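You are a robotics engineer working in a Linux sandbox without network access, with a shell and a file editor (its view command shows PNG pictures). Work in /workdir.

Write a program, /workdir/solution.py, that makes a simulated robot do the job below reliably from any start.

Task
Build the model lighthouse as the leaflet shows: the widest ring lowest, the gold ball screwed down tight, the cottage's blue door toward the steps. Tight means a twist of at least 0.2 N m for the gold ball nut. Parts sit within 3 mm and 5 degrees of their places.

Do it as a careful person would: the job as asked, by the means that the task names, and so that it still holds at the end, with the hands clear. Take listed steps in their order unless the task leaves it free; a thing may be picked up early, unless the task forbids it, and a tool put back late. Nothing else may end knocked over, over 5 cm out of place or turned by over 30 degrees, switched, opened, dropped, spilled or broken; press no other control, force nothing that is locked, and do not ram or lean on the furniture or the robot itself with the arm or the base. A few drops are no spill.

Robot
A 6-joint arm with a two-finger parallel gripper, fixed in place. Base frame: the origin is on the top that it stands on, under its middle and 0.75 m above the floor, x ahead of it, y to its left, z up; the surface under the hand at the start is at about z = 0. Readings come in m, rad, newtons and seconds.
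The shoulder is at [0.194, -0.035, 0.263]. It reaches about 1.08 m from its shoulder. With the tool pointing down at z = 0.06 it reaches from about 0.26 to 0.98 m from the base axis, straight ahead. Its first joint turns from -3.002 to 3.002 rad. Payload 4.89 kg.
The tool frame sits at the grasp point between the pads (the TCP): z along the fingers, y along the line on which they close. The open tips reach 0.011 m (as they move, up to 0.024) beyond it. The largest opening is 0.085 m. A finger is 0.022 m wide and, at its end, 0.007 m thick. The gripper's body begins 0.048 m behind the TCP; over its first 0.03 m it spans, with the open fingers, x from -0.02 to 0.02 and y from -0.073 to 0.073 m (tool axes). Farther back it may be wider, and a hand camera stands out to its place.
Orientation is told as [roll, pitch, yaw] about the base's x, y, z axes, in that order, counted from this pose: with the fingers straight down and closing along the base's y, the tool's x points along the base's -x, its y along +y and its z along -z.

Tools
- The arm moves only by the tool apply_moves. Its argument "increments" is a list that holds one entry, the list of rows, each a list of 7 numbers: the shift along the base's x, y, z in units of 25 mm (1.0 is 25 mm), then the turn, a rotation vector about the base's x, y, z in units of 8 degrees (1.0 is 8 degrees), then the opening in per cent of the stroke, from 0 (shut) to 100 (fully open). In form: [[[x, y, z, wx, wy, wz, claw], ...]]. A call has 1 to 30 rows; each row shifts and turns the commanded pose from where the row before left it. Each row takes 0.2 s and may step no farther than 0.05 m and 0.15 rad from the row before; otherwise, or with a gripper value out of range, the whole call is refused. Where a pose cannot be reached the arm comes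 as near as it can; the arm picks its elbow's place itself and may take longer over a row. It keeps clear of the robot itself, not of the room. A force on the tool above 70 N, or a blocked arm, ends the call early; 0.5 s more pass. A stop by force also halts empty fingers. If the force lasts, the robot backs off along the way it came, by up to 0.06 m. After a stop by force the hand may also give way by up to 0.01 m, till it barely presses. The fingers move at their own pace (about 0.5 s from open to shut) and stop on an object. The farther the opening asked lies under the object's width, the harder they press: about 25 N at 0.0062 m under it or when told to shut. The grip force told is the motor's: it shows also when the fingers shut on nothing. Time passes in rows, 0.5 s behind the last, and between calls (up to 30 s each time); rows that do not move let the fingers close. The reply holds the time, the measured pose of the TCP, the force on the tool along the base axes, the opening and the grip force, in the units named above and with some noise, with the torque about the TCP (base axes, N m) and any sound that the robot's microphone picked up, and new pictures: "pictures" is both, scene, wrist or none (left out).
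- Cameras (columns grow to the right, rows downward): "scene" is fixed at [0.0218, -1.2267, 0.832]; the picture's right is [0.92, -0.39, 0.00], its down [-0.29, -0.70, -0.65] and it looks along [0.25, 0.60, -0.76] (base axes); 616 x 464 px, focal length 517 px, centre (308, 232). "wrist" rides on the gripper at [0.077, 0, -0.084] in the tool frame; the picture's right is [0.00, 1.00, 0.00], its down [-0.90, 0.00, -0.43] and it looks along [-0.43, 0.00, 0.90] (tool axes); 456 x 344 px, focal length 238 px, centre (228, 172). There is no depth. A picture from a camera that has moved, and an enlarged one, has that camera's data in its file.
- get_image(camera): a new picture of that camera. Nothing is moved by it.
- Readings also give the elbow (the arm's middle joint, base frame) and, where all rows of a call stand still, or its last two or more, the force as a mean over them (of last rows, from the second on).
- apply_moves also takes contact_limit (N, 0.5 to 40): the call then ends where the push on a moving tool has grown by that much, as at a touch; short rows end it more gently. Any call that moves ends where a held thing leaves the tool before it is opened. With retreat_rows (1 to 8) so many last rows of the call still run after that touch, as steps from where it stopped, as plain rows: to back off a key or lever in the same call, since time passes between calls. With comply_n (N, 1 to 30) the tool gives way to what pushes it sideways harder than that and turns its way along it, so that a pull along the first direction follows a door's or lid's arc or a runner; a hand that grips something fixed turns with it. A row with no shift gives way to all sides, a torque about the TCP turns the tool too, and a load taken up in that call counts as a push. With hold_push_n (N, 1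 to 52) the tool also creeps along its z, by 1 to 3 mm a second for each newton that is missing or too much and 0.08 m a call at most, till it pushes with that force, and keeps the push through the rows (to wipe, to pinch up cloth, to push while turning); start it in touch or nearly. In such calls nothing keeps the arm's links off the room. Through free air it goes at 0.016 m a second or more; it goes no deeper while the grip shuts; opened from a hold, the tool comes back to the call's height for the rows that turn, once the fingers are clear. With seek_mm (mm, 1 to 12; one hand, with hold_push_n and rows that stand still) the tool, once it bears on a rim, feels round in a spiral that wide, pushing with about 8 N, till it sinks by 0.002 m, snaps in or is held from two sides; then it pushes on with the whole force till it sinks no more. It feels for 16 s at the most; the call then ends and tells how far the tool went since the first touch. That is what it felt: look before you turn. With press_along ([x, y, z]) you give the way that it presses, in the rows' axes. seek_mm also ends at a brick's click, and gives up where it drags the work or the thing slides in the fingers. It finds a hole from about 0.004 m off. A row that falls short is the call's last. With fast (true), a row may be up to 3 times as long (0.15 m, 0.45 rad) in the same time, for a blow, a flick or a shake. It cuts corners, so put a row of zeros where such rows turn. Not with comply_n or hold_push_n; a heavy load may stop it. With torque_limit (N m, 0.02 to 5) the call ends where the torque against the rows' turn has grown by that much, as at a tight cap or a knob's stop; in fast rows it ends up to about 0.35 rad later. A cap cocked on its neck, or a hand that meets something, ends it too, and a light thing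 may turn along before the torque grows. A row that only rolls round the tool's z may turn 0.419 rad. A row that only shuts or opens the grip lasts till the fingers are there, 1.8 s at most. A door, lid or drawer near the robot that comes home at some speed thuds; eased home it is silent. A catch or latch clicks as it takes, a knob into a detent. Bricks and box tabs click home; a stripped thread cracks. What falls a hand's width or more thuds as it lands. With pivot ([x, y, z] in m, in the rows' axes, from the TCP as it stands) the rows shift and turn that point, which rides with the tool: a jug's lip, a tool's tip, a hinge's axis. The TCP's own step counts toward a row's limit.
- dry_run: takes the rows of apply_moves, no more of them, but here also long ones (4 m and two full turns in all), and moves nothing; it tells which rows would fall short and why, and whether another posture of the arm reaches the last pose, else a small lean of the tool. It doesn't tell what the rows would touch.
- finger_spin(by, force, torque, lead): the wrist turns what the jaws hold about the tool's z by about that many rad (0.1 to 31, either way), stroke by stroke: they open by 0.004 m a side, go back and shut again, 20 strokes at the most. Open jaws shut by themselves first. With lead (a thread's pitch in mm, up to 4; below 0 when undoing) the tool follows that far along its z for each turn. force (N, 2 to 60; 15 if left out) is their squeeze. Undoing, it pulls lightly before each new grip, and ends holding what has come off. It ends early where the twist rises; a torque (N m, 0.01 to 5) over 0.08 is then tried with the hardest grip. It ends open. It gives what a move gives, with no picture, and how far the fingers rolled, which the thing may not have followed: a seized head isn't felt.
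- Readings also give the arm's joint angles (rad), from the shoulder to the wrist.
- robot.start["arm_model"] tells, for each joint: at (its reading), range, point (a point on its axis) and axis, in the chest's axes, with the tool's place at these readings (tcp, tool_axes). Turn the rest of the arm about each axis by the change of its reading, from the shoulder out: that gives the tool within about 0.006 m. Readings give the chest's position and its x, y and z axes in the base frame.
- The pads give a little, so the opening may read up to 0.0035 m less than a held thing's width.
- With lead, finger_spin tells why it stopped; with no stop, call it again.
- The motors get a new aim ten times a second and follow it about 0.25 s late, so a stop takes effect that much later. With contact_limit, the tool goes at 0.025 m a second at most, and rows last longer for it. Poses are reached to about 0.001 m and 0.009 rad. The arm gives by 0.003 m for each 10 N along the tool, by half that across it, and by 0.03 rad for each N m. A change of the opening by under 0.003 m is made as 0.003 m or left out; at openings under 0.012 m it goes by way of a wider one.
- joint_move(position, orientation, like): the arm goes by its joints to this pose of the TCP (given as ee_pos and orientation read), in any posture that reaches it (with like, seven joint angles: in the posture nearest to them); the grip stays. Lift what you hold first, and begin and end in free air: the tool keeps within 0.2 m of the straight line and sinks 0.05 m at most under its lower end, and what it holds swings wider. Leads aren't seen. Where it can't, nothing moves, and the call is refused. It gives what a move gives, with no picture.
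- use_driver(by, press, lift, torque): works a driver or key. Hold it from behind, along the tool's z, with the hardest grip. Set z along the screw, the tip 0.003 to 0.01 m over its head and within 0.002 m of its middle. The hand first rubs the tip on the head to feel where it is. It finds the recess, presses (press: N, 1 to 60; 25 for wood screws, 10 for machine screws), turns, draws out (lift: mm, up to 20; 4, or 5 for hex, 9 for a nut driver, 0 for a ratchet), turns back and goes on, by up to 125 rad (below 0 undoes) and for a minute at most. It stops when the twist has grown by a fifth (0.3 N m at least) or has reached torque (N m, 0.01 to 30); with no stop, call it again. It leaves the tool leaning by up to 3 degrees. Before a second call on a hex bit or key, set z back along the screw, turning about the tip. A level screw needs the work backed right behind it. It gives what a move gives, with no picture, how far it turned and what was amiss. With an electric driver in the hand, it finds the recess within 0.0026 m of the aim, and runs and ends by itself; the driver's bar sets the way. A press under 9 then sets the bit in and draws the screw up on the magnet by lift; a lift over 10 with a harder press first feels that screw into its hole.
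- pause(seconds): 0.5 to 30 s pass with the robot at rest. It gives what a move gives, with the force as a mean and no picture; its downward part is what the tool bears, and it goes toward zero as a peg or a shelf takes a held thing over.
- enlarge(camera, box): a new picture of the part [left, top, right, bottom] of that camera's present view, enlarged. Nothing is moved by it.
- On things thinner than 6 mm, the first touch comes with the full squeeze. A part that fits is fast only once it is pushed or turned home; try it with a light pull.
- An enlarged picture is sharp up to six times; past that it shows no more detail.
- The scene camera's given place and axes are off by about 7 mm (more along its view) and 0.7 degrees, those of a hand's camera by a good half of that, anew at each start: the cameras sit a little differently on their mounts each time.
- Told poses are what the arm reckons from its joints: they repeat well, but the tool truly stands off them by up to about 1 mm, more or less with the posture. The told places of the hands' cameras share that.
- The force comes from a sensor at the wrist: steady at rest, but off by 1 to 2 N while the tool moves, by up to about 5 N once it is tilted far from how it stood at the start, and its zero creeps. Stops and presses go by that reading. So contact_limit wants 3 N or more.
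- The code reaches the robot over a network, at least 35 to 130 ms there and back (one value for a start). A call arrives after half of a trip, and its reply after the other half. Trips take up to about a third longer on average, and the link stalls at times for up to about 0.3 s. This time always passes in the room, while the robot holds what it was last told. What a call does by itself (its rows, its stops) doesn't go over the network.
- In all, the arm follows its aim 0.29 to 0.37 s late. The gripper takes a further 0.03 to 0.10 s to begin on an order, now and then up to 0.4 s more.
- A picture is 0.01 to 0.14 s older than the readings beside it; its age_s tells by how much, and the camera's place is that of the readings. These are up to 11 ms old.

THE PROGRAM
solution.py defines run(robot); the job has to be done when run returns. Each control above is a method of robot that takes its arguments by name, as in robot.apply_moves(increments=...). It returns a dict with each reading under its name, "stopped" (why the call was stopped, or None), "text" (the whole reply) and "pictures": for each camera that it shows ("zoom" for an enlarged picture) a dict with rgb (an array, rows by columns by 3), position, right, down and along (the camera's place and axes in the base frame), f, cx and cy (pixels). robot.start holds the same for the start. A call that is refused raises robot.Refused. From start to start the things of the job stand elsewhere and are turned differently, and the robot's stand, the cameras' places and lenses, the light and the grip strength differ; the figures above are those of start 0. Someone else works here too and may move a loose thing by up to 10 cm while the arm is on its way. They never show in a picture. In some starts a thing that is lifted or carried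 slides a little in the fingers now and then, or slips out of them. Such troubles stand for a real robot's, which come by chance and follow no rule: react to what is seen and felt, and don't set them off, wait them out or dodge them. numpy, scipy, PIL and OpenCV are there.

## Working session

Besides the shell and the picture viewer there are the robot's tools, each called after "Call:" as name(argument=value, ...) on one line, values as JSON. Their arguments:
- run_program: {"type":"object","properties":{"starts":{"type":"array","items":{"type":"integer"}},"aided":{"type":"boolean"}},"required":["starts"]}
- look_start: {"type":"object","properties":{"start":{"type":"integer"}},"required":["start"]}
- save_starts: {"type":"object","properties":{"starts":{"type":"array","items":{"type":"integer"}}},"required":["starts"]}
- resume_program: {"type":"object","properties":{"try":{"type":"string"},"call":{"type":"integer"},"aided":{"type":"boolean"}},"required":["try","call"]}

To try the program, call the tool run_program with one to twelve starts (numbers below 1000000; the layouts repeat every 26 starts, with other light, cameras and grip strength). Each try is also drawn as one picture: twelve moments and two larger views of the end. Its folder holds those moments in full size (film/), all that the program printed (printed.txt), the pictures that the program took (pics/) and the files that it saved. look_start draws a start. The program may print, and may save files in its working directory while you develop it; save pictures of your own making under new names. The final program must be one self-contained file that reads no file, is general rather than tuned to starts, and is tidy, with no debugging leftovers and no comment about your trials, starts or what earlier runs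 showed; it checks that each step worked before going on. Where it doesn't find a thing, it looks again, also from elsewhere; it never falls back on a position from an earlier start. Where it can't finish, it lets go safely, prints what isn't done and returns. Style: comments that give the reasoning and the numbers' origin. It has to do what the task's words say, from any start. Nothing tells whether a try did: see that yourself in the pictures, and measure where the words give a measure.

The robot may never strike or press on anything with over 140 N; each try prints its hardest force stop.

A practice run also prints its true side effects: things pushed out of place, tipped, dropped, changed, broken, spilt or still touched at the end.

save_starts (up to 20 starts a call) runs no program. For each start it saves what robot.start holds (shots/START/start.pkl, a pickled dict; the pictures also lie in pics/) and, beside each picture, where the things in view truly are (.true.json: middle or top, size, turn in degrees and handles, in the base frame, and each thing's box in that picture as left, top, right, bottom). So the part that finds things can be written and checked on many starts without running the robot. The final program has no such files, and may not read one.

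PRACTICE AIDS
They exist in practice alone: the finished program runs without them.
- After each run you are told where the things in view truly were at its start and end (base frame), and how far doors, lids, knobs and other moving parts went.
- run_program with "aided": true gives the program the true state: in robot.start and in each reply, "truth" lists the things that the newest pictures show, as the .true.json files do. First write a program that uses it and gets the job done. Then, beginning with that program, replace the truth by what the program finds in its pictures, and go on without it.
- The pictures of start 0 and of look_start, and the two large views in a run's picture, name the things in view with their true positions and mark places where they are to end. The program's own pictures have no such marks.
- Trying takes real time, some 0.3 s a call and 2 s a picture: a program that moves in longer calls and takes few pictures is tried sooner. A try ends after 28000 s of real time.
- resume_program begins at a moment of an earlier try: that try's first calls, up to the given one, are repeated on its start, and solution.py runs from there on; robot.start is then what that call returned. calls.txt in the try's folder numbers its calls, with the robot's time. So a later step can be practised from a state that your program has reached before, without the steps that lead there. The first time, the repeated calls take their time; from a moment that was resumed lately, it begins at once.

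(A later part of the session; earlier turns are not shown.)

```bash
cd /workdir && cat src/k_job.py
```

```text
# ----------------------------------------------------------------------------
# The job
# ----------------------------------------------------------------------------

class Hold:
    """Follows a gripped part by the hand's camera, as it may slide in the fingers.

    One picture tells depth only to a millimetre or two. So the first one is tied to the pose
    at which the part lay, and from then on only the change counts."""

    def __init__(self, eyes, kind, inside):
        self.eyes, self.world, self.kind = eyes, eyes.world, kind
        self.world.held, self.width = (kind, inside), eyes.arm.opening
        self.seen = inside      # its pose as the camera makes it out
        self.seen, self.score, _ = self.see([shifted(inside, far * EX) for far in (-2.5 * MM, 2.5 * MM)])
        change = middle_of(kind, self.seen) - middle_of(kind, inside)
        depth = unit(middle_of(kind, inside) - CAMERA_AT)
        note("  first", self.score, mm(change), "depth", mm(change @ depth), np.round(step_between(inside, self.seen)[3:] / DEG, 1))
        if self.score > kind.sure:
            turned = self.seen if gap(self.seen, inside)[1] > (12 if kind is NUT else 3) * DEG else inside
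            middle = middle_of(kind, inside) + change - (change @ depth) * depth
            self.world.held = (kind, shifted(turned, middle - middle_of(kind, turned)))

    @property
    def inside(self):
        """The part's pose in the tool's frame."""
        return self.world.held[1]

    def see(self, others, enough=1.0):
        """The pose (tool's frame) that best explains a new picture, its score, and that of no change.

        The `others` are poses to start from as well, unless no change scores `enough`."""
        kind, tool = self.kind, self.eyes.arm.tool
        view = self.eyes.zoom(middle_of(kind, tool @ self.seen), 2 * kind.shape.radius + 0.025, [kind])
        spread = np.array([3 * MM] * 3 + [(1 if kind is NUT else 3) * DEG] * 3)
        found = unchanged = fit(kind.shape, tool @ self.seen, [view], 0.4 * MM, spread / 100)
        for start in [self.seen] + others if unchanged.score < enough else []:
            other = fit(kind.shape, tool @ start, [view], 2 * MM, spread)
            if other.score > found.score + 0.02:
                found = other
        return inverse(tool) @ found.pose, found.score, unchanged.score

    def slid(self):
        """Whether the part has slid since the last look. If so, its new pose goes on record."""
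        # A slide goes down or out along the fingers, and may turn the part about the grip.
        down = -self.eyes.arm.tool[2, :3]
        starts = [shifted(self.seen, far * MM * way) for far in (3, 6, 10) for way in (down, UP)]
        starts += [turned_about(start, middle_of(self.kind, self.seen), a * DEG * EY)
                   for a in (-10, 10) for start in (self.seen, starts[0])]
        seen, score, unchanged = self.see(starts, 0.85 * self.score)
        now = seen @ inverse(self.seen) @ self.inside
        change = middle_of(self.kind, now) - middle_of(self.kind, self.inside)
        depth = unit(middle_of(self.kind, self.inside) - CAMERA_AT)
        across = np.linalg.norm(np.cross(change, depth))
        turned = angle(now[:3, 2], self.inside[:3, 2])
        note("  hold", unchanged, score, mm(change), "across", mm(across), "turned", turned / DEG, "opening", mm(self.eyes.arm.opening))
        # As the background changes a fit wanders a little, but only a true slide makes it far better.
        if score < unchanged + 0.15 or (across < 0.7 * MM and turned < 2 * DEG):
            return False
        self.seen, self.world.held = seen, (self.kind, now)
        return True


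class Job:
    THREAD = 8.3 * MM   # the nut's thread takes this far above its seat
    PITCH = 1.25        # mm, that of M8
    TIGHT = 0.35        # N m: the 0.2 asked for, and room for the wrist's reading
    # The wrist can only screw the nut if it is held straight from above.
    SCREWING_GRIPS = [grip for grip in NUT.grips if grip.tool[2, 2] < -0.999]

    def __init__(self, robot):
        self.robot = robot
        self.arm, self.world = Arm(robot), World()
        self.eyes = Eyes(self.arm, self.world)
        self.scout = Scout(self.eyes)
        self.hold = self.taken_at = None
        self.tight = False

    def unwind(self):
        """The arm may begin close to the post on its stand; turn it away from that, and rise."""
        joints = joints_for(self.arm.tool)
        joints[0] = max(joints[0], JOINT_LOW[0] + 0.02)
        self.arm.follow(joint_path(self.arm.aim, skeleton(joints)[0]))
        self.eyes.travel(self.world.raised(self.arm.aim, 0.42))

    def take(self, kind, grip, stance, skew, inspected, views):
        arm, world = self.arm, self.world
        planned = world.loose[kind]
        spot = middle_of(kind, planned)
        rise = LIFT + entry_of(kind) * world.over_seat(kind, spot)
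        arm.open_to(stance.opening)
        self.eyes.travel(shifted(stance.tool, rise * UP))
        # A last look: it may have been moved meanwhile, and the arm errs a little differently here.
        view = self.eyes.zoom(spot, 2 * kind.shape.radius + 0.03, [kind])
        alone = best_fit(fit(kind.shape, planned, [view], reach, np.array([MM] * 3 + [0.5 * DEG] * 3))
                         for reach in (1.5 * MM, 4 * MM))
        where = fit(kind.shape, planned, views + [view], MM, np.array([MM] * 3 + [0.1 * DEG] * 3)).latest
        note("  before", alone.score, alone.seen, mm(middle_of(kind, where) - spot), gap(where, planned)[1] / DEG)
        if alone.score < 0.45 * inspected.score and alone.seen > 0.3:
            del world.loose[kind]
            raise Mishap("it has been moved")
        tool = shifted(stance.tool, middle_of(kind, where) - spot)
        arm.line(shifted(tool, LIFT * UP), rest=0)
        met = arm.touch_down(tool, 6) and arm.tool[2, 3] > tool[2, 3] + 1.5 * MM
        if met or not arm.grip(grip.width, 1.5 * MM + 0.04 * abs(skew)):
            note("  failed", met, mm(arm.tool[:3, 3] - tool[:3, 3]), arm.opening)
            arm.open_to(stance.opening)
            arm.line(shifted(tool, rise * UP))
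            world.failed.append(tool)
            raise Mishap("the fingers met something on their way down" if met else "the fingers missed it")
        note("  shut", mm(arm.opening), mm(grip.width), arm.reply["grip_force"], arm.reply["ft_force"], mm(arm.tool[:3, 3] - tool[:3, 3]))
        if arm.opening < grip.width + 1.5 * MM:         # flat between the pads
            where = turned_about(where, middle_of(kind, where), skew * UP)
        inside = inverse(arm.tool) @ where
        inside[1, 3] -= middle_of(kind, inside)[1]      # the fingers centre it
        del world.loose[kind]
        self.hold, self.taken_at = Hold(self.eyes, kind, inside), stance
        arm.line(shifted(arm.aim, rise * UP))
        self.hold.slid()

    def stance_for(self, goals, rise):
        """The best stance that brings the part, as it is held, to one of these poses."""
        tools = goals @ inverse(self.hold.inside)
        return best_stance(self.world, tools, self.hold.width, rise, self.world.hulls(), GRAZING, leaving=True)

    def let_go(self, opening):
        if self.world.held:
            kind, inside = self.world.held
            self.scout.last_seen[kind], self.world.held = middle_of(kind, self.arm.tool @ inside), None
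        self.arm.open_to(opening)
        self.arm.line(shifted(self.arm.aim, -BACK_OFF * self.arm.aim[:3, 2]))

    def lower(self, goal):
        """Lower the held part until it rests at that pose, feeling round wherever it catches."""
        arm, hold, leeway = self.arm, self.hold, leeway_of(self.hold.kind)

        def left():
            return (arm.tool @ hold.inside)[2, 3] - goal[2, 3]

        # Feeling round draws the light rock along, so it is not done twice for a mere 2 mm.
        near = leeway
        for width in (3, 4, 6, None):
            touched = arm.touch_down(shifted(arm.aim, -(left() + 5 * MM) * UP), 5)
            note("  down", touched, "left", mm(left()), mm(arm.tool[:2, 3] - self.where_to[:2, 3]), arm.reply["ft_force"], mm(arm.opening))
            if left() < near or (hold.slid() and left() < near):
                return touched
            if width:
                before, caught_at = left(), arm.aim
                stopped = arm.feel_down(width)
                note("  seek", (stopped or "")[18:90], "left", mm(left()), mm(arm.tool[:2, 3] - self.where_to[:2, 3]), arm.reply["ft_force"], mm(arm.opening))
                near = 1.4 * leeway
                if left() > max(before - 1.5 * MM, near):       # no hole there: back to the middle, or it strays
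                    arm.line(shifted(arm.aim, 2 * MM * UP), rest=0)
                    arm.line(shifted(caught_at, 2 * MM * UP))
        return False

    def fit_on(self, kind):
        """Put the held part on its seat, and let go."""
        arm, world, hold = self.arm, self.world, self.hold
        entry = entry_of(kind)
        if hold.score < 0.8 * kind.sure:
            raise Mishap("it does not lie in the fingers as expected")
        stance = self.stance_for(world.seat(kind) @ kind.alike, entry + OVERHEAD)
        if stance.tool is None:
            raise Mishap("it cannot be fitted as it is held")
        spin = inverse(world.seat(kind)) @ stance.tool @ hold.inside
        if not self.scout.sight(kind, stance.tool[:3, :3]):
            self.scout.find_rock_again()
            raise Mishap("the rock was not where it had been")
        seat = world.seat(kind) @ spin
        self.eyes.travel(shifted(seat @ inverse(hold.inside), (entry + OVERHEAD) * UP))
        hold.slid()
        for _ in range(3):
            self.where_to = seat @ inverse(hold.inside)
            arm.touch_down(shifted(seat @ inverse(hold.inside), (entry + 7 * MM) * UP), 5)
            if not hold.slid():
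                break
        if not self.lower(shifted(seat, self.THREAD * (kind is NUT) * UP)):
            arm.line(shifted(arm.aim, (seat[2, 3] + entry + OVERHEAD - (arm.tool @ hold.inside)[2, 3]) * UP), 0.04)
            raise Mishap("it did not go down onto its seat")
        drawn = middle_of(kind, arm.tool @ hold.inside) - middle_of(kind, seat)
        world.rock = shifted(world.rock, drawn * [1, 1, 0])
        if kind is NUT:
            # If the ball has rolled in the fingers the hand leans; the wrist must turn about the rod.
            lean = rotvec_of(swing(arm.aim[:3, 2], -UP))
            if np.linalg.norm(lean) > 3 * DEG:
                arm.line(turned_about(arm.aim, middle_of(kind, arm.aim @ hold.inside), lean))
            self.screw_down()
        self.let_go(stance.opening)

    def screw_down(self):
        """Turn the nut until it is tight. That takes seven turns, and a call gives about two and a half."""
        for _ in range(4):
            stopped = self.arm.spin(by=31, force=20, torque=self.TIGHT, lead=self.PITCH)
            note("  spin", mm(self.arm.tool[:3, 3] - self.where_to[:3, 3]), self.arm.reply["text"].split("\n")[-2:], self.arm.reply["time"])
            if stopped:
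                break
        self.tight = "torque asked" in str(stopped)

    def screw_on(self):
        """Go back to the nut that stands on the rod. It may be on its thread, so it must not be lifted."""
        world, grip = self.world, self.SCREWING_GRIPS[0]
        height = middle_of(NUT, world.loose[NUT])[2] - middle_of(NUT, world.seat(NUT))[2]
        tools = shifted(world.seat(NUT), height * UP) @ NUT.alike @ grip.tool
        stance = best_stance(world, tools, grip.width, LIFT, world.hulls(without=[NUT]), GRAZING, leaving=True)
        if stance.tool is None:
            raise Mishap("the hand cannot get over the rod")
        self.arm.open_to(stance.opening)
        self.eyes.travel(shifted(stance.tool, LIFT * UP))
        del world.loose[NUT]
        self.where_to = stance.tool
        if not self.arm.touch_down(stance.tool, 5):
            self.screw_down()
        self.let_go(stance.opening)

    def ways_to_lie(self, kind, where):
        """Yields sets of poses on bare spots: upright if it can be, else on its side, else as it is."""
        tilt = tilt_of(kind, where)
        rests = sorted(kind.rests[1:], key=lambda rest: abs(angle(rest, -UP) - min(tilt, 90 * DEG)))
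        spots = free_spots(self.world, kind, where[:3, 3])
        for rest in [kind.rests[0]] + rests[:2 * (tilt > 40 * DEG)]:
            for spot in spots:
                yield resting_poses(kind, rest, spot)

    def set_down(self, choices):
        """Put the held part down in the first of these ways that the grip allows, or else where it was."""
        stances = (self.stance_for(goals, LIFT) for goals in choices)
        stance = next((stance for stance in stances if stance.tool is not None), self.taken_at)
        goal = stance.tool @ self.hold.inside
        self.eyes.travel(shifted(stance.tool, LIFT * UP))
        self.hold.slid()
        tool = goal @ inverse(self.hold.inside)
        self.arm.touch_down(shifted(tool, -5 * MM * UP), 4)
        note("  set down", mm(self.arm.tool[:3, 3] - tool[:3, 3]), self.arm.reply["ft_force"])
        if self.arm.tool[2, 3] > tool[2, 3] + 10 * MM and stance is not self.taken_at:
            self.arm.line(shifted(tool, LIFT * UP))
            self.world.failed.append(tool)
            raise Mishap("something is in the way of setting it down")
        self.world.loose[self.hold.kind] = goal
        self.let_go(stance.opening)

    def choose_move(self, kind):
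        """Returns (grip, stance, skew, poses to set it down in). The last is None if it can go straight to its seat."""
        world, where = self.world, self.world.loose[kind]
        staged = list(self.ways_to_lie(kind, where))
        # Taken as it lies on its side, a part would face the camera with its flank, which tells its place poorly.
        upright = tilt_of(kind, where) < (20 if kind is NUT else 40) * DEG
        for skew, needed in itertools.product(np.array([0, 12, -12, 24, -24]) * DEG, (ROOMY, GRAZING)):
            for goals in [None] * (upright and not skew) + staged:
                if goals is None:
                    plan = plan_move(world, kind, world.seat(kind) @ kind.alike, entry_of(kind) + OVERHEAD,
                                     self.SCREWING_GRIPS if kind is NUT else kind.grips, needed, skew)
                else:
                    plan = plan_move(world, kind, goals, LIFT, kind.grips, needed, skew)
                if plan:
                    note("plan" if goals is None else "restage %s" % mm(goals[0][:3, 3]), kind, mm(needed), skew / DEG, describe(plan))
                    return *plan, skew, goals
        world.failed.clear()
        raise Mishap("no grip can reach it")

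    def fetch(self, kind):
        """Pick the part up. If no grip suits both ends of its way, it is first set down more handily."""
        for _ in range(4):
            inspected, views = self.scout.inspect(kind)
            grip, stance, skew, goals = self.choose_move(kind)
            self.take(kind, grip, stance, skew, inspected, views)
            if goals is None:
                return
            self.set_down([goals])
        raise Mishap("it could not be set down handily")

    def empty_hand(self):
        if self.arm.holding:
            self.set_down(self.ways_to_lie(self.hold.kind, self.arm.tool @ self.hold.inside))
        elif self.world.held:       # it has slipped out
            self.let_go(self.hold.width + 5 * MM)

    def is_home(self, kind):
        """Looks at its seat, if the part has left the fingers there: one that slips may well fall into place."""
        world, spot = self.world, self.scout.last_seen.get(kind)
        if kind in world.loose or spot is None or not world.over_seat(kind, spot) or not self.scout.sits(kind):
            return False
        if kind is NUT and not self.tight:
            world.loose[NUT] = world.seat(NUT)
        return kind not in world.loose

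    def add(self, kind):
        """Bring one part to its seat, beginning anew after each mishap."""
        world, searches = self.world, 0
        for _ in range(9):
            try:
                self.empty_hand()
                if self.is_home(kind):
                    return
                if kind is NUT and kind in world.loose and world.over_seat(kind, middle_of(kind, world.loose[kind])):
                    self.screw_on()
                else:
                    self.fetch(kind)
                    self.fit_on(kind)
            except (Mishap, self.robot.Refused) as mishap:
                note("MISHAP call", self.robot.n, mishap)
                print(f"Trouble with the {kind}: {mishap}.")
                searches += isinstance(mishap, Lost)
                if searches == 2:
                    break
        raise Mishap(f"the {kind} could not be fitted")

    def build(self):
        self.unwind()
        self.scout.survey()
        self.scout.search(PARTS)
        for kind in PARTS:
            self.add(kind)
            self.world.built.append(kind)
            self.world.failed.clear()
        self.eyes.travel(self.world.raised(self.arm.aim, 0.33))


def run(robot):
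    job = Job(robot)
    try:
        job.build()
        print("The lighthouse is built.")
    except (Mishap, robot.Refused) as mishap:
        print(f"Stopped: {mishap}. Not fitted:", ", ".join(map(str, PARTS[len(job.world.built):])) or "none")
        with contextlib.suppress(Mishap, robot.Refused):
            job.empty_hand()
```

```bash
cd /workdir && cat src/j_scout.py src/i_eyes.py
```

```text
# ----------------------------------------------------------------------------
# Keeping the world's record true
# ----------------------------------------------------------------------------

class Scout:
    # High places to look from: how far beyond the table's middle, seen from the robot, and facing where
    # (degrees). On this line the air is free. The second round is for when the first has missed something.
    ROUNDS = [[(-0.2, 90), (0.08, 90), (0.08, -90), (-0.2, -90)],
              [(-0.25, -45), (-0.25, 45), (-0.06, 130), (-0.06, 0), (0.12, 0), (-0.06, -130)]]

    def __init__(self, eyes):
        self.eyes, self.arm, self.world = eyes, eyes.arm, eyes.world
        scene = View(self.arm.robot.start["pictures"]["scene"], Mount())
        self.middle = scene.on_level(scene.centre, 0)       # the fixed camera is aimed at the work
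        self.grey = None            # the camera's colour cast
        self.last_seen = {}         # kind -> spot
        self.evidence = {}          # kind -> the score that put it on record
        self.ruled_out = []         # (kind, spot) that a closer look has not borne out

    def survey(self):
        """Find the rock, the two boards and the leaflet, first from high up and then more exactly."""
        world, views = self.world, []
        for stations in self.ROUNDS:
            views += self.overview(stations)
            rock, leaflet = (sign.find(views, self.middle, 1) for sign in (ROCK_SIGN, LEAFLET_SIGN))
            boards = BOARD_SIGN.find(views, self.middle, 2)
            if rock and leaflet and len(boards) == 2:
                break
        if not (rock and leaflet):
            raise Mishap("the rock or the leaflet is not to be seen")
        world.rock, world.leaflet, world.boards = rock[0], leaflet[0], boards
        world.draw_border()
        self.calibrate()
        world.leaflet = LEAFLET_SIGN.refit(world.leaflet, views).pose
        world.boards = [BOARD_SIGN.refit(where, views).pose for where in boards]
        world.draw_border()

    def overview(self, stations):
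        out, views = unit((self.middle - SHOULDER) * [1, 1, 0]), []
        for beyond, facing in stations:
            rot = pointing(heading(out) + facing * DEG)
            with contextlib.suppress(Blocked):
                tool = pose(rot, self.middle + beyond * out + 0.5 * UP - rot @ CAMERA_AT)
                self.eyes.travel(self.world.raised(tool, 0.4))
                views.append(self.eyes.whole([ROCK, *self.world.built]))
        return views

    def look_at_rock(self, shape, size, distance, turned, lean):
        """A picture of that piece of the rock, with the hand turned and leaning by about so many degrees."""
        rock = self.world.rock
        rots = [pointing(heading(rock[:3, 3] - SHOULDER) + (turned + a) * DEG, (lean + b) * DEG)
                for a in (0, -20, 20, -45, 45) for b in (0, -10, 10)]
        prefer = from_the_side([], (60 - lean) * DEG)
        return self.eyes.look(apply(rock, shape.middle), size, [ROCK], prefer, distance, rots)

    def calibrate(self):
        """Find the rock exactly, and how the hand's camera truly sits.

        The two can be told apart as the hand is turned all round, and looks from afar and from close by."""
        world, eyes = self.world, self.eyes
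        whole, close = [], []
        for turned, lean in ((-120, 0), (0, -15), (120, 15)):
            whole.append(self.look_at_rock(ROCK_BASE, 0.24, 0.36, turned, lean))
            close.append(eyes.zoom(apply(world.rock, PLINTH_ALONE.middle), 0.08, [ROCK]))
        world.rock = fit(ROCK.shape, world.rock, whole, 12 * MM, ON_TABLE, 0.8 * MM, eyes.mount).pose
        close += [self.look_at_rock(shape, 0.075, 0.16, turned, lean) for shape, turned, lean in (
            (PLINTH_ALONE, 100, 10), (ROD_END, 60, 30), (PLINTH_ALONE, -20, 0), (ROD_END, -60, 30))]
        found = fit(ROCK_MARKS, world.rock, close, 2.5 * MM, ON_TABLE, mount=eyes.mount)
        note("calibrated", found.score, mm(eyes.mount.error), mm(found.pose[:3, 3]), heading(found.pose[:3, 0]) / DEG)
        if found.score < 0.3:
            raise Mishap("the rock's plinth and rod are not where they seemed to be")
        world.rock, self.grey = found.pose, grey_of(found.pose, whole)

    def glance(self):
        """Take a wide picture, and put on record the parts in it that are not yet. Returns the view."""
        world, view = self.world, self.eyes.whole()
        for spot in unexplained_spots(view, world, self.grey):
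            kinds = [kind for kind in PARTS[len(world.built):] if not any(
                kind is other and np.linalg.norm(spot - there) < 0.02 for other, there in self.ruled_out)]
            if kinds:
                close = self.eyes.zoom(spot, 0.11, PARTS)
                found = [(one.score, kind, one.pose)
                         for kind, one in identify(kinds, spot, close, world.floors(spot), self.grey)
                         if one.score > self.score_needed(kind, spot)]
                note("  spot", mm(spot[:2]), [(str(k), round(s, 2)) for s, k, _ in found])
                if found:
                    score, kind, where = max(found, key=lambda entry: entry[0])
                    world.loose[kind], self.evidence[kind] = where, score
                else:
                    self.ruled_out += [(kind, spot) for kind in kinds]
        return view

    def score_needed(self, kind, spot):
        """A first record is made on little evidence, as a closer look follows. To move it takes more,
        and to move it farther than someone else would (10 cm) takes more than it was made on."""
        if kind not in self.world.loose:
            return 0.7 * kind.sure
        near = np.linalg.norm(self.world.loose[kind][:3, 3] - spot) < 0.14
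        return kind.sure if near else self.evidence.get(kind, 1)

    def search(self, wanted):
        """Look over the table, the likeliest places first, until the wanted parts are on record."""
        world = self.world
        steps = np.arange(-0.9, 0.9, 0.025)
        cells = apply(world.rock, box(steps, steps, (0.03,)))
        cells = cells[(world.beyond_border(cells) < 0.1) & (STAND.distance(cells) > 0.02)
                      & (LEAFLET_BODY.hull().at(world.leaflet).distance(cells) > 0)]
        likely = [self.last_seen[kind] for kind in wanted if kind in self.last_seen]
        likely = likely or [where[:3, 3] for where in world.boards or [world.rock]]
        far = np.linalg.norm(cells[:, None, :2] - np.array(likely)[:, :2], axis=2).min(1)
        neighbours = np.linalg.norm(cells[:, None] - cells, axis=2) < 0.13
        for distance, prefer in ((0.3, from_above), (0.24, from_the_side([], 60 * DEG))):
            chance = np.exp(-far / 0.06)
            while chance.any():
                if all(kind in world.loose for kind in wanted):
                    return
                best = (neighbours @ chance * (chance > 0)).argmax()
                with contextlib.suppress(Blocked):
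                    self.eyes.stand_for(cells[best], distance, 0.15, [], prefer, bearings=CENTRAL)
                    view = self.glance()
                    chance[covered(view, cells)] = 0
                chance[np.linalg.norm(cells - cells[best], axis=1) < 0.04] = 0
                note("  scan", mm(cells[best][:2]), int((chance > 0).sum()), len(world.loose))
            self.ruled_out = []
        missing = [str(kind) for kind in wanted if kind not in world.loose]
        if missing:
            raise Lost("not to be found: " + ", ".join(missing))

    def inspect(self, kind):
        """Find a loose part's pose exactly, from above and from the side. Returns the fit and its views."""
        world, eyes = self.world, self.eyes
        size = 2 * kind.shape.radius + 0.03
        for _ in range(6):
            if kind not in world.loose:
                self.search([kind])
            spot = middle_of(kind, world.loose[kind])
            eyes.stand_for(spot, 0.19, size, [kind], from_above, bearings=CENTRAL)
            self.glance()
            if np.linalg.norm(middle_of(kind, world.loose[kind]) - spot) > 0.012:
                continue
            views = [eyes.zoom(spot, size, [kind])]
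            for azimuth in self.telling_sides(kind, world.loose[kind]):
                earlier = [direction_of(view, spot) for view in views]
                views.append(eyes.look(spot, size, [kind], from_the_side(earlier, azimuth=azimuth)))
            found = best_fit([find_pose(kind, spot, views, 15 * MM, world.floors(spot), 8 if kind in (LENS, GLASS) else 5),
                              polish(kind, world.loose[kind], views, 3 * MM, world.floors(spot))])
            if kind is NUT:
                found = find_collar(found.pose, views, world.floors(spot))
            note("inspect", kind, found.score, mm(middle_of(kind, found.pose)), "tilt", angle(found.pose[:3, 2], UP) / DEG, mm(found.shifts[0]))
            self.last_seen[kind] = spot
            # Straight lines are common in a room, so the side of a lying part is the easiest to match by chance.
            if found.score > kind.sure + 0.07 * (abs(found.pose[2, 2]) < 0.5 and kind in RINGS):
                world.loose[kind] = door_first(found.pose, views) if kind is COTTAGE else squared_up(kind, found.pose)
                self.evidence[kind] = found.score
                return found, views
            self.ruled_out.append((kind, spot))
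            del world.loose[kind]
        raise Lost(f"the {kind} cannot be made out")

    @staticmethod
    def telling_sides(kind, where):
        """The azimuths of the slanting views (None: any). The cottage's door is on one of its long sides."""
        if kind is COTTAGE:
            return [heading(side * where[:3, 1]) for side in (-1, 1)]
        return [None] * (2 if kind is NUT else 1)

    def sight(self, kind, rot):
        """Look at what will guide the part, from each side and with the hand turned as it will be.

        That puts the rock on record as the arm reckons it there, and small errors of the camera's
        seat cancel against those in the held part's pose. Tells whether the guide was found."""
        guide, shape, size = {COTTAGE: (ROCK, PLINTH_ALONE, 0.08), COTTAGE_ROOF: (COTTAGE, COTTAGE.shape, 0.09)}.get(
            kind, (ROCK, ROD_END, 0.06))
        where = self.world.seat(guide)
        point = apply(where, shape.middle)
        views = [self.eyes.look(point, size, [guide], along(side * rot[:, 1]), 0.16, [rot]) for side in (-1, 1)]
        for reach in (4 * MM, 12 * MM):
            found = fit(shape, where, views, reach, np.array([reach, reach, MM, 1e-4, 1e-4, 3 * DEG]))
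            note("  sight", found.score, found.seen, mm(apply(found.pose, shape.middle) - point), gap(found.pose, where)[1] / DEG, mm(found.shifts[0]))
            if found.score > 0.4:
                self.world.rock = found.pose @ inverse(guide.seat)
                self.world.rock[2, 3] = 0
                return True
        return False

    def find_rock_again(self):
        """Look for the rock from high up, near its old place as well as anywhere else, and then from all round."""
        world = self.world
        views = self.overview(self.ROUNDS[0])
        starts = [ROCK_SIGN.refit(world.rock, views).pose, *ROCK_SIGN.find(views, self.middle, 1)]
        world.rock = best_fit(fit(ROCK.shape, start, views, 5 * MM, ON_TABLE, MM) for start in starts).pose
        views = [self.look_at_rock(ROCK_BASE, 0.24, 0.36, turned, 0) for turned in (-120, 0, 120)]
        world.rock = fit(ROCK.shape, world.rock, views, 12 * MM, ON_TABLE, 0.8 * MM).pose
        note("rock again", mm(world.rock[:3, 3]), heading(world.rock[:3, 0]) / DEG)

    def sits(self, kind):
        """Whether the part is on its seat, by two pictures from the side. If it is not, it goes on record as it lies."""
        world, seat = self.world, self.world.seat(kind)
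        spot, size, views = middle_of(kind, seat), 2 * kind.shape.radius + 0.035, []
        world.loose[kind] = seat
        for azimuth in (heading(-seat[:3, 1]) if kind is COTTAGE else None, None):
            earlier = [direction_of(view, spot) for view in views]
            # The gallery's railing can be seen through.
            views.append(self.eyes.look(spot, size, [kind, GALLERY], from_the_side(earlier, 35 * DEG, azimuth)))
        del world.loose[kind]
        maps = [EdgeMap(view, spot, MM) for view in views]
        drawn = slide(kind.shape, seat, maps, 12 * MM, MM, (0,))[1]
        starts = [seat] + [shifted(drawn, up * MM * UP) for up in (-2, 0, 2, 5, 8)]
        found = best_fit(fit(kind.shape, start, views, 2.5 * MM) for start in starts)
        if found.score < kind.sure:
            found = best_fit([found, find_pose(kind, spot, views, 18 * MM, world.floors(spot))])
        where = door_first(found.pose, views) if kind is COTTAGE else found.pose
        off, turned = middle_of(kind, where) - spot, min(gap(where @ alike, seat)[1] for alike in kind.alike)
        note("  seated", found.score, found.seen, mm(off), angle(where[:3, 2], UP) / DEG, turned / DEG)
        if found.score < 0.7 * kind.sure:
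            return False
        # Every part is centred by its guide once it is down, and one that has caught stands high or askew.
        # So height and lean tell; sideways the light rock may have been drawn along. A ball shows no lean.
        upright = kind is NUT or (tilt_of(kind, where) < 4 * DEG and turned < 12 * DEG)
        if upright and abs(off[2]) < 3 * MM and np.linalg.norm(off[:2]) < 12 * MM:
            world.rock = shifted(world.rock, off * [1, 1, 0])
            return True
        world.loose[kind], self.evidence[kind] = where, found.score
        return False


def door_first(where, views):
    """The cottage's pose, turned so that its door is at the foot of its -y side.

    Its walls look the same four ways round. Blue less red over their sum is about 0.75 on the door,
    and under 0 on white. Where no door shows, it is on a side that was not seen, and upright if anything."""
    patch = np.array(box(np.linspace(-2.5, 2.5, 4), (-19,), np.linspace(4, 12, 5))) * MM
    middle = COTTAGE.shape.middle

    def likelihood(way):
        points = apply(way, patch)
        seen = [view.colours(view.project(points)).mean(0) for view in views
                if direction_of(view, points[0]) @ -way[:3, 1] > 0.3 and not view.blocked(points).any()]
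        note("    door", round(way[2, 2]), [round(float((b - r) / (b + r)), 2) for r, _, b in seen])
        return max([(blue - red) / (blue + red) for red, _, blue in seen], default=0.3) + 0.05 * way[2, 2]

    return max((where @ turned_about(np.eye(4), middle, np.pi * axis) for axis in (0 * UP, EX, EY, UP)), key=likelihood)


# ----------------------------------------------------------------------------
# Getting about, and taking pictures with the hand's camera
# ----------------------------------------------------------------------------

def from_above(directions):
    return 2.5 * np.arccos(directions[:, 2])


def from_the_side(earlier, elevation=42 * DEG, azimuth=None):
    """Prefers slanting views, from that azimuth if given, and 50 degrees or more from the earlier ones."""
    def cost(directions):
        out = 4 * np.abs(np.arcsin(directions[:, 2]) - elevation)
        if azimuth is not None:
            out += 3 * np.abs(wrap(np.arctan2(directions[:, 1], directions[:, 0]) - azimuth))
        for other in earlier:
            out += 6 * np.maximum(50 * DEG - np.arccos(np.clip(directions @ other, -1, 1)), 0)
        return out
    return cost


def along(direction):
    return lambda directions: -3 * directions @ direction


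# Where in the picture a thing may be put: clear of the fingers, which fill its lower corners.
ANYWHERE = unit([(0, -0.42, 1), (-0.6, -0.35, 1), (0.6, -0.35, 1), (0, -0.15, 1), (-0.3, -0.4, 1), (0.3, -0.4, 1)])
CENTRAL = unit([(0, -0.25, 1), (-0.25, -0.25, 1), (0.25, -0.25, 1)])


class Eyes:
    def __init__(self, arm, world):
        self.arm, self.world, self.mount = arm, world, Mount()
        lens = arm.robot.start["pictures"]["wrist"]
        self.f, self.half = lens["f"], np.array([lens["cx"], lens["cy"]])

    def travel(self, goal):
        path = self.world.route(self.arm.aim, goal, self.arm.opening)
        stopped = "there is no clear way" if path is None else self.arm.follow(path)
        if stopped:
            self.world.failed.append(goal)
            raise Blocked(f"the arm did not arrive ({stopped})")

    def screens(self, tool, subjects):
        """All that may hide the subjects. Things are shrunk a little, as the subject may touch them."""
        out = [hull.at(tool).grown(0.7 * MM) for hull in hand(self.arm.opening).hulls[:-2]]
        out += [hull.grown(-MM) for hull in self.world.hulls(without=[BOARD, LEAFLET, *subjects])]
        if self.world.held and self.world.held[0] not in subjects:
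            kind, inside = self.world.held
            out.append(kind.shape.hull.at(tool @ inside).grown(2 * MM))
        return out

    def whole(self, subjects=()):
        picture = self.arm.robot.get_image(camera="wrist")["pictures"]["wrist"]
        return View(picture, self.mount, self.screens(self.arm.tool, subjects))

    def zoom(self, point, size, subjects):
        """An enlarged picture that takes in `size` metres round the point."""
        eye = self.arm.tool @ pose(CAMERA_AXES, CAMERA_AT) @ self.mount.pose()
        local = apply(inverse(eye), point)
        depth = max(local[2], 0.03)
        share = np.clip(0.5 * size * self.f * np.linalg.norm(local) / depth ** 2 / self.half[1], 1 / 6, 1)
        half = share * self.half
        middle = np.clip(self.half + self.f * local[:2] / depth, half, 2 * self.half - half)
        reply = self.arm.robot.enlarge(camera="wrist", box=[float(v) for v in np.r_[middle - half, middle + half]])
        return View(reply["pictures"]["zoom"], self.mount, self.screens(self.arm.tool, subjects))

    def best_stand(self, point, distance, size, subjects, prefer, rots, bearings):
        """The tool pose that puts the camera at that distance from the point, with a clear view of it."""
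        now = self.arm.aim
        if rots is None:
            azimuths = heading(np.cross(now[:3, 1], UP)) + np.arange(12) * 30 * DEG
            rots = [pointing(a, lean * DEG) for a in azimuths for lean in (-20, 0, 20, 35, 50)]
        tools = np.array([pose(rot, point - rot @ (CAMERA_AT + far * CAMERA_AXES @ bearing))
                          for rot in rots for bearing in bearings for far in (distance, 1.3 * distance)])
        eyes = tools[:, :3, 3] + tools[:, :3, :3] @ CAMERA_AT
        joints = joints_for(tools)
        cost = (prefer(unit(eyes - point)) + 0.5 * discomfort(joints) + np.tile([0, 0.7], len(tools) // 2)
                + 0.3 * np.abs(joints - joints_for(now)).max(1))
        cost[~self.world.allows(tools)] = np.inf
        hulls = self.world.hulls() + [STRAYS]
        probes = point + 0.3 * size * np.array([0 * UP, EX, -EX, EY, -EY])
        chosen = []
        for k in np.argsort(cost):
            if not cost[k] < min(chosen, default=[np.inf])[0]:
                break
            if self.world.room(tools[k], self.arm.opening, hulls, True) > 15 * MM:
                hidden = np.any([hull.cuts(probes, eyes[k]) for hull in self.screens(tools[k], subjects)], axis=0)
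                chosen.append((cost[k] + 4 * hidden.mean(), k))
        if not chosen:
            raise Blocked("there is no place to look from")
        return tools[min(chosen)[1]]

    def stand_for(self, point, distance, size, subjects, prefer, rots=None, bearings=ANYWHERE):
        for _ in range(2):
            with contextlib.suppress(Blocked):      # a pose that fails is on record, so the next one differs
                return self.travel(self.best_stand(point, distance, size, subjects, prefer, rots, bearings))
        self.travel(self.best_stand(point, 1.3 * distance, size, subjects, prefer, None, ANYWHERE))

    def look(self, point, size, subjects, prefer, distance=0.18, rots=None):
        self.stand_for(point, distance, size, subjects, prefer, rots)
        return self.zoom(point, size, subjects)
```

View /workdir/runs/020_start63/film.png

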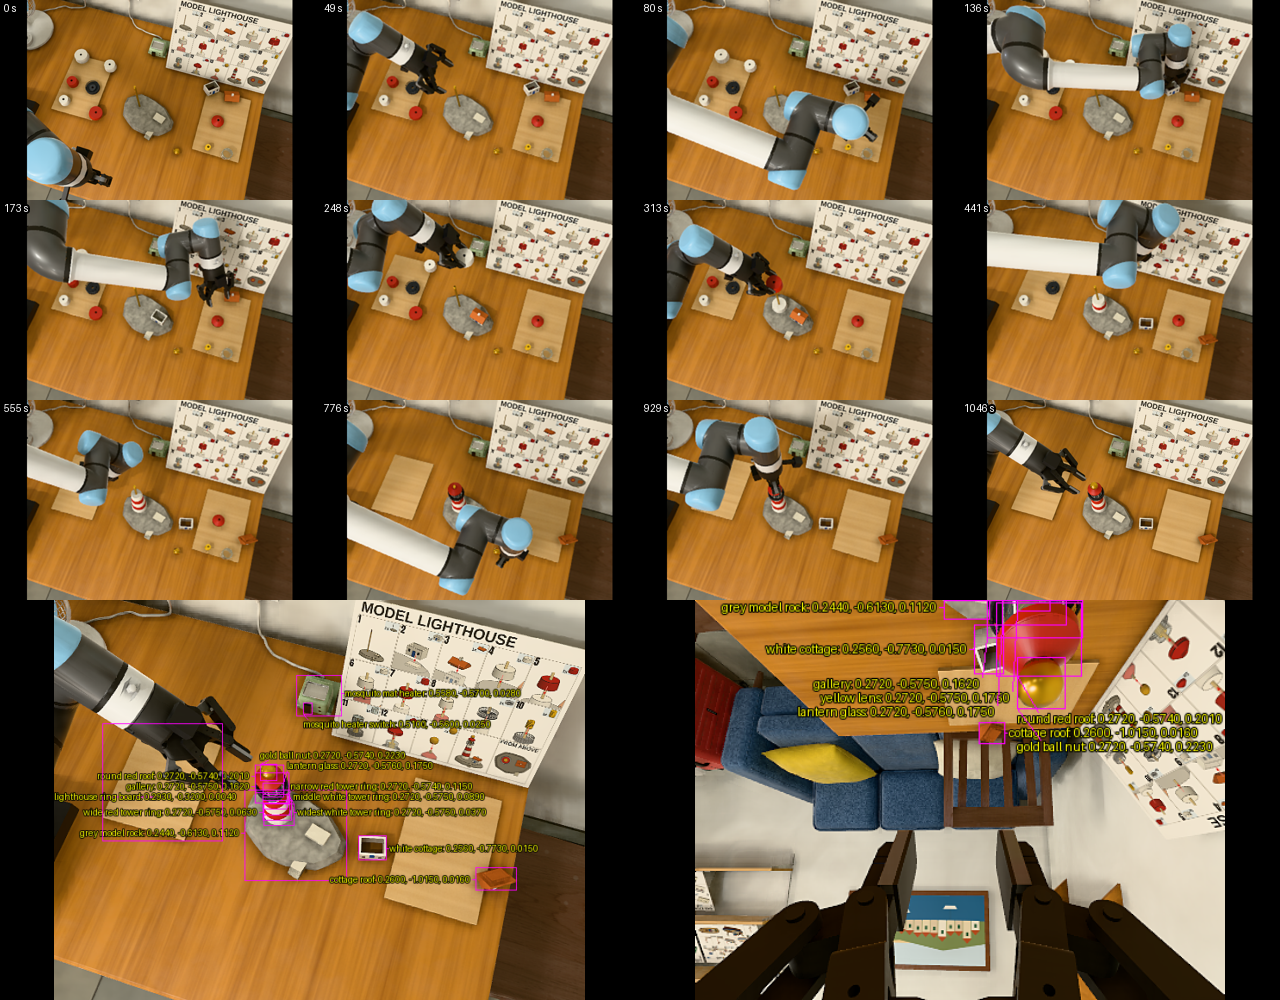

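```bash
cd /workdir && sed -n 80,135p runs/020_start63/notes.txt; cat ut.py bl.py; cat src/y_dev.py src/x_note.py
```

```text
  hold 0.79 0.79 [0.0, -0.0, 0.0] across 0.1 turned 0.03 opening 51.9
  seek  left 79.9 [0.1, 0.1] [0.3, -0.8, 0.6] 51.9
  down True left 0.6 [-0.0, -0.1] [0.2, -0.8, 1.9] 51.9
  seated 0.78 0.96 [0.1, 0.1, -0.1] 0.52 0.51
== middle white ring call 176 t 342.7
inspect middle white ring 0.8 [406.1, -399.4, 22.2] tilt 0.0 [0.4, 0.1, 0.5]
   vs truth [0.1, 0.6, 1.2] tilt 0
plan middle white ring 0.9 0.0 lean 35 tip [1.7, 0.0, 9.6] flaw 0.31 cost 0.00 open 12
  before 0.84 1.0 [-0.2, 1.0, -0.4] 0.11
  shut 48.3 49.9 27.7 [0.0, -1.4, 1.6] [-0.2, -0.1, -0.1]
  first 0.82 [-0.1, -0.3, -0.1] depth -0.0 [-0.   0.2  0. ]
  hold 0.72 0.72 [0.0, 0.1, 0.0] across 0.1 turned 0.02 opening 48.3
  sight 0.71 1.0 [0.2, -0.2, -0.4] 0.0 [1.2, -0.5, -0.4]
  hold 0.64 0.77 [0.2, 0.5, -0.0] across 0.5 turned 0.01 opening 48.3
  hold 0.55 0.76 [0.4, 0.3, 0.3] across 0.6 turned 0.03 opening 48.3
  down True left 99.9 [-0.1, 0.7] [-1.4, 0.1, -0.5] 48.3
  hold 0.61 0.75 [-0.1, 0.4, 0.2] across 0.4 turned 0.44 opening 48.3
   #202 TRUTH moved round red roof [0.303, -0.889, 0.019] -> [0.307, -0.892, 0.019] yaw 20.0 26.0 tilt 0
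   #203 ['heard: thud']
  seek  left 54.0 [0.0, 0.6] [-2.3, 2.8, 2.9] 48.0
  down True left 1.2 [0.1, 0.4] [0.3, -2.0, 1.7] 48.0
  seated 0.76 0.95 [1.1, 0.3, 0.9] 0.72 0.72
== narrow red ring call 212 t 409.1
inspect narrow red ring 0.81 [291.8, -275.6, 21.3] tilt 0.0 [0.1, 0.1, 0.3]
   vs truth [-0.2, 0.4, 0.3] tilt 0
plan narrow red ring 0.9 0.0 lean -25 tip [-0.7, 0.0, 8.5] flaw 0.22 cost 0.02 open 12
  before 0.77 0.83 [0.4, -1.1, -0.3] 0.34
  shut 43.5 45.3 27.6 [1.7, 0.2, 0.4] [-0.4, -0.1, 0.2]
  first 0.75 [0.0, 0.1, 0.2] depth 0.2 [ 0.1 -0.2  0.1]
  hold 0.59 0.74 [0.8, 0.0, -0.4] across 0.4 turned 0.29 opening 43.5
  sight 0.87 1.0 [-0.4, -0.7, 0.0] 0.0 [1.0, 0.2, -0.7]
  hold 0.62 0.74 [0.5, -0.2, 0.1] across 0.5 turned 0.66 opening 43.5
  hold 0.66 0.66 [0.1, -0.1, 0.1] across 0.2 turned 0.04 opening 43.5
  down True left 119.3 [-0.3, -0.6] [0.4, 0.2, -0.7] 43.2
  hold 0.08 0.8 [3.7, -0.4, -1.3] across 2.2 turned 5.27 opening 43.2
  seek  left 41.8 [0.6, -1.2] [0.6, 0.0, 0.1] 43.2
  down True left 1.8 [0.1, -1.6] [0.9, 0.3, 0.9] 43.2
  seated 0.77 0.94 [0.5, 0.9, -0.1] 0.8 0.8
== narrowest white ring call 248 t 481.6
inspect narrowest white ring 0.87 [207.4, -276.6, 21.8] tilt 0.0 [-0.4, -0.6, 0.7]
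   vs truth [0.4, 1.4, 0.8] tilt 0
plan narrowest white ring 0.9 0.0 lean -25 tip [-0.7, 0.0, 10.5] flaw 0.22 cost 0.02 open 12
  before 0.84 0.82 [-0.5, -1.2, 0.7] 0.2
  shut 38.7 40.7 26.9 [0.4, -0.2, 0.5] [0.3, 0.2, -0.3]
  first 0.77 [0.2, -0.4, 0.4] depth 0.2 [0.  0.2 0. ]
  hold 0.66 0.66 [0.0, 0.2, 0.0] across 0.2 turned 0.05 opening 38.7
  sight 0.86 1.0 [0.2, -0.3, 0.4] 0.0 [0.8, -0.0, -0.6]
  hold 0.67 0.67 [0.1, 0.1, 0.0] across 0.1 turned 0.03 opening 38.7
  hold 0.67 0.67 [0.1, 0.1, 0.1] across 0.2 turned 0.03 opening 38.7
  down True left 1.6 [0.0, -0.7] [0.7, 0.1, 1.7] 38.7
  seated 0.79 0.95 [1.0, 2.0, 0.8] 0.57 0.57
== gallery call 279 t 538.3
inspect gallery 0.73 [294.2, -363.2, 16.4] tilt 0.0 [-0.5, -0.3, 0.4]
   vs truth [0.2, 0.8, 0.4] tilt 0
plan gallery 0.9 0.0 lean -42 tip [-6.4, 0.0, 8.4] flaw 0.97 cost 0.04 open 12
  before 0.81 1.0 [-0.3, -1.3, 0.8] 0.07
exec(open('load.py').read())
np.set_printoptions(precision=3,suppress=True,linewidth=170)
K={k.name:k for k in PARTS}
NAMES={'widest white tower ring':RINGS[0],'wide red tower ring':RINGS[1],'middle white tower ring':RINGS[2],'narrow red tower ring':RINGS[3],'narrowest white tower ring':RINGS[4],'gallery':GALLERY,'yellow lens':LENS,'lantern glass':GLASS,'round red roof':ROUND_ROOF,'white cottage':COTTAGE,'cottage roof':COTTAGE_ROOF,'gold ball nut':NUT}
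def load(p): return pickle.load(open(glob.glob(f'runs/{p}')[0]+'/log.pkl','rb'))
def world_of(e):
    W=World(); W.rock=e['rock']; W.boards=e['boards']; W.leaflet=e['leaflet']; W.loose={K[n]:p for n,p in e['loose'].items()}; W.built=[K[n] for n in e['built']]
    W.held=e['held'] and (K[e['held'][0]],e['held'][1])
    if W.rock is not None and W.leaflet is not None: W.draw_border()
    return W
def view_of(e,mount=None,subjects=None):
    m=Mount(); m.error=e['mount'].copy() if mount is None else mount
    sc=[h.at(e['tool']).grown(0.7*MM) for h in hand(e['opening']).hulls[:-2]] if e['cam']!='scene' else []
    if subjects is not None: sc+=[h.grown(-MM) for h in world_of(e).hulls(without=[BOARD,LEAFLET,*subjects])]
    return View({**e['pic'],'rgb':cv2.imdecode(e['pic']['rgb'],1)},m,sc)
def tpose(t): return pose(turn(UP*t['yaw']*DEG),[*t['centre'][:2],0])
def truth_of(s):
    T={}
    for f in glob.glob(f'shots/{s%26}/pics/*.true.json'):
        j=json.load(open(f))
        for t in (j if isinstance(j,list) else j['things']): T[t['name']]=t
    return T
class A: pass
def fake_eyes(L,e,W):
    arm=A(); arm.aim=arm.tool=e['tool']; arm.opening=e['opening']; arm.robot=A(); arm.robot.start=L['start']
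    def follow(path): arm.aim=arm.tool=path[-1]; arm.path=path
    arm.follow=follow
    return Eyes(arm,W)
def draw(v,shape,where,col=(0,255,0),im=None):
    im=v.rgb.clip(0,255).astype(np.uint8).copy() if im is None else im
    p,_=shape.edges(apply(inverse(where),v.eye[:3,3]))
    for x,y in v.project(apply(where,p)):
        if 0<=x<im.shape[1]-1 and 0<=y<im.shape[0]-1: im[int(round(y)),int(round(x))]=col
    return im
DATA=sorted((p[5:-10] for p in glob.glob('runs/01[56]_start*/truth.pkl')),key=lambda p:int(p[-2:]))
def truth_in(p): return pickle.load(open(f'runs/{p}/truth.pkl','rb'))
def true_leaflet(T):
    t=T['lighthouse leaflet']; return pose(turn(UP*(t['yaw']+90)*DEG),[*t['centre'][:2],0])@pose(None,[-0.0965,0,0])
def true_rock(T): return tpose(T['grey model rock'])@pose(None,[-0.044,0.0176,0])
def true_boards(T): return [tpose(t)@pose(turn(UP*np.pi/2*(t['size'][0]<0.2))) for n,t in T.items() if 'board' in n]
exec(open('ut.py').read())
def ba(groups,mount,views_all,use_f=False,zs=0.05*MM,shift=0.6*MM,use_k=False):
    """groups: list of [shape,pose,views]"""
    nG=len(groups); nV=sum(len(g[2]) for g in groups); N=7+6*nG+3*nV
    sigma=np.r_[[4*MM]*3,[0.4*DEG]*3,0.02 if use_f else 1e-7,np.tile([0.02,0.02,zs,1e-4,1e-4,0.5],nG),[shift]*(3*nV)]
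    for i,g in enumerate(groups):
        if g[0].round: sigma[7+6*i+5]=1e-4
    guess=[g[1].copy() for g in groups]; sh=np.zeros((nV,3)); fs=0
    for v in views_all: v.f0=getattr(v,'f0',v.f); v.f=v.f0
    for slack in np.array([2,1.4,1,0.6,0.35,0.2,0.2])*MM:
        tr=[];k=0
        for i,g in enumerate(groups):
            for v in g[2]: tr.append((i,k,Trace(v,g[0],shifted(g[1],sh[k]),2.5*slack))); k+=1
        for it in range(3):
            st=np.r_[mount.error,fs,np.concatenate([step_between(a,g[1]) for a,g in zip(guess,groups)]),sh.ravel()]
            H=np.diag(sigma**-2.); b=st/sigma**2; sc=[]
            for i,k,t in tr:
                if len(t.local)<8: continue
                P=shifted(groups[i][1],sh[k]); off,trust=t.misfit(P,slack); bp,bm=t.slopes(P); sc.append(trust.mean())
                px=t.view.project(apply(P,t.local))-t.view.centre
                R=np.zeros((len(off),N)); R[:,:6]=bm; R[:,6]=(px*t.normal).sum(1)/t.scale; R[:,7+6*i:13+6*i]=bp; o=7+6*nG+3*k; R[:,o:o+3]=bp[:,:3]
                w=trust*min(1,60/len(off))/((slack/2)**2+(0.3/t.scale)**2); H+=R.T@(R*w[:,None]); b+=R.T@(off*w)
            s=-np.linalg.solve(H,b); mount.error=mount.error+s[:6]; fs+=s[6]
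            for v in views_all: v.f=v.f0*(1+fs)
            for i,g in enumerate(groups): g[1]=nudged(g[1],s[7+6*i:13+6*i])
            sh+=s[7+6*nG:].reshape(-1,3)
    return fs,sh,np.sqrt(np.diag(np.linalg.inv(H))[:7]),np.mean(sc)
RN={k.name:n for n,k in NAMES.items()}
def groups_of(L,m,rock=True,parts=True):
    G=[]; T={}
    for e in L['log']:
        for t in e['truth'] or []: T.setdefault(t['name'],t)
    def V(e,sub):
        v=view_of(e,subjects=sub); v.mount=m; v.e=e; return v
    if rock:
        cal=[e for e in L['log'] if 'calibrate' in e['stack'] and e['pic']['f']>600][:8]
        R=next(e['rock'] for e in L['log'] if 'search' in e['stack']).copy(); R[2,3]=0
        G.append([ROCK_MARKS,R,[V(e,[ROCK]) for e in cal]])
    if parts:
      for k in PARTS:
        es=[e for e in L['log'] if e['kind']==k.name and e['zoom'] and ('inspect' in e['stack'] and 'glance' not in e['stack'] or e['stack'][1]=='take')]
        if not es or T[RN[k.name]]['tilt']>1 or k in (NUT,GLASS): continue
        tk=[i for i,e in enumerate(es) if e['stack'][1]=='take']
        es=es[max(tk[0]-2,0):tk[0]+1] if tk else es[-2:]
        P=es[-1]['loose'][k.name]; P=levelled(k,P,(0.008,))
        if P is not None: G.append([k.shape,P,[V(e,[k]) for e in es]])
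    return G

def calviews(L,m):
    cal=[e for e in L['log'] if 'calibrate' in e['stack'] and e['kind'] is None]
    vs=[view_of(e,subjects=[ROCK]) for e in cal]
    for v in vs: v.mount=m
    return cal[0]['rock'].copy(),vs[0:6:2],vs[1:6:2]+vs[6:]
LEVEL=np.array([0.02,0.02,1e-5,1e-4,1e-4,0.5])
from PIL import Image


# ---- development hooks (not part of the final program) ----
import pickle, traceback, sys
NAMES={'widest white tower ring':RINGS[0],'wide red tower ring':RINGS[1],'middle white tower ring':RINGS[2],'narrow red tower ring':RINGS[3],'narrowest white tower ring':RINGS[4],'gallery':GALLERY,'yellow lens':LENS,'lantern glass':GLASS,'round red roof':ROUND_ROOF,'white cottage':COTTAGE,'cottage roof':COTTAGE_ROOF,'gold ball nut':NUT}
LOG=[]; CALLS=[]; TRUTH={}; JOB=[]
class Spy:
    def __init__(s,robot):
        s.r=robot; s.start=robot.start; s.Refused=robot.Refused; s.n=0; s.see(robot.start)
    def see(s,r):
        for t in r.get('truth') or []:
            o=TRUTH.get(t['name']); k=NAMES.get(t['name'])
            if o and np.linalg.norm(np.subtract(o['centre'],t['centre']))>0.003 and not(k and JOB and (k in JOB[0].world.built or (JOB[0].world.held and JOB[0].world.held[0] is k))):
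                note('   #%d TRUTH moved'%s.n,t['name'],o['centre'],'->',t['centre'],'yaw',o.get('yaw'),t.get('yaw'),'tilt',t.get('tilt'))
            TRUTH[t['name']]=t
    def __getattr__(s,name):
        def call(**kw):
            r=getattr(s.r,name)(**kw); s.see(r); s.n+=1
            CALLS.append((s.n,name,kw,{k:v for k,v in r.items() if k not in('pictures','truth')}))
            if r.get('stopped') and not any(w in r['stopped'] for w in('as much as was asked','sank','twist')): note('   #%d'%s.n,r['stopped'])
            if 'heard' in r['text']: note('   #%d'%s.n,[l for l in r['text'].split('\n') if 'heard' in l])
            for cam,p in (r.get('pictures') or {}).items():
                J=JOB[0]; W=J.world; f=sys._getframe(1); st=[]
                while f and len(st)<5: st.append(f.f_code.co_name); f=f.f_back
                import cv2
                LOG.append(dict(n=s.n,cam=kw.get('camera'),zoom=cam=='zoom',stack=st,pic={**p,'rgb':cv2.imencode('.jpg',np.asarray(p['rgb']),[cv2.IMWRITE_JPEG_QUALITY,98,cv2.IMWRITE_JPEG_SAMPLING_FACTOR,cv2.IMWRITE_JPEG_SAMPLING_FACTOR_444])[1]},tool=J.arm.tool.copy(),opening=J.arm.opening,mount=J.eyes.mount.error.copy(),truth=r.get('truth'),
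                    rock=W.rock,loose={k.name:v.copy() for k,v in W.loose.items()},built=[k.name for k in W.built],held=W.held and (W.held[0].name,W.held[1].copy()),boards=list(W.boards),leaflet=W.leaflet,kind=CUR[0]))
            return r
        return call
CUR=[None]
_insp=Scout.inspect
def insp(self,kind):
    out=_insp(self,kind); t=[TRUTH.get(n) for n,k in NAMES.items() if k is kind][0]
    if t: note('   vs truth',mm(middle_of(kind,self.world.loose[kind])-t['centre']),'tilt',t['tilt'])
    return out
Scout.inspect=insp
_add=Job.add
def add(self,kind):
    CUR[0]=kind.name; note('==',kind,'call',self.robot.n,'t',self.arm.reply['time']); return _add(self,kind)
Job.add=add
_run=run
def run(robot):
    spy=Spy(robot); init=Job.__init__
    def init2(self,r): JOB[:]=[self]; init(self,r)
    Job.__init__=init2
    try: _run(spy)
    except Exception: print(traceback.format_exc())
    finally:
        Job.__init__=init
        pickle.dump(dict(log=LOG,calls=CALLS,start=robot.start),open('log.pkl','wb')); print('END call',spy.n,'t',JOB[0].arm.reply['time'])


def note(*words):
    with open("notes.txt", "a") as f:
        print(*[round(w, 2) if isinstance(w, float) else w for w in words], file=f)


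def mm(v):
    return np.round(np.asarray(v) * 1e3, 1).tolist()


def describe(plan):
    g = plan[0]
    return "lean %d tip %s flaw %.2f cost %.2f open %.0f" % (round(np.arctan2(-g.tool[2, 0], -g.tool[2, 2]) / DEG), mm(apply(g.tool, [0, 0, fingertip(g.width)])), g.flaw, plan[1].cost, (plan[1].opening - g.width) / MM)
```

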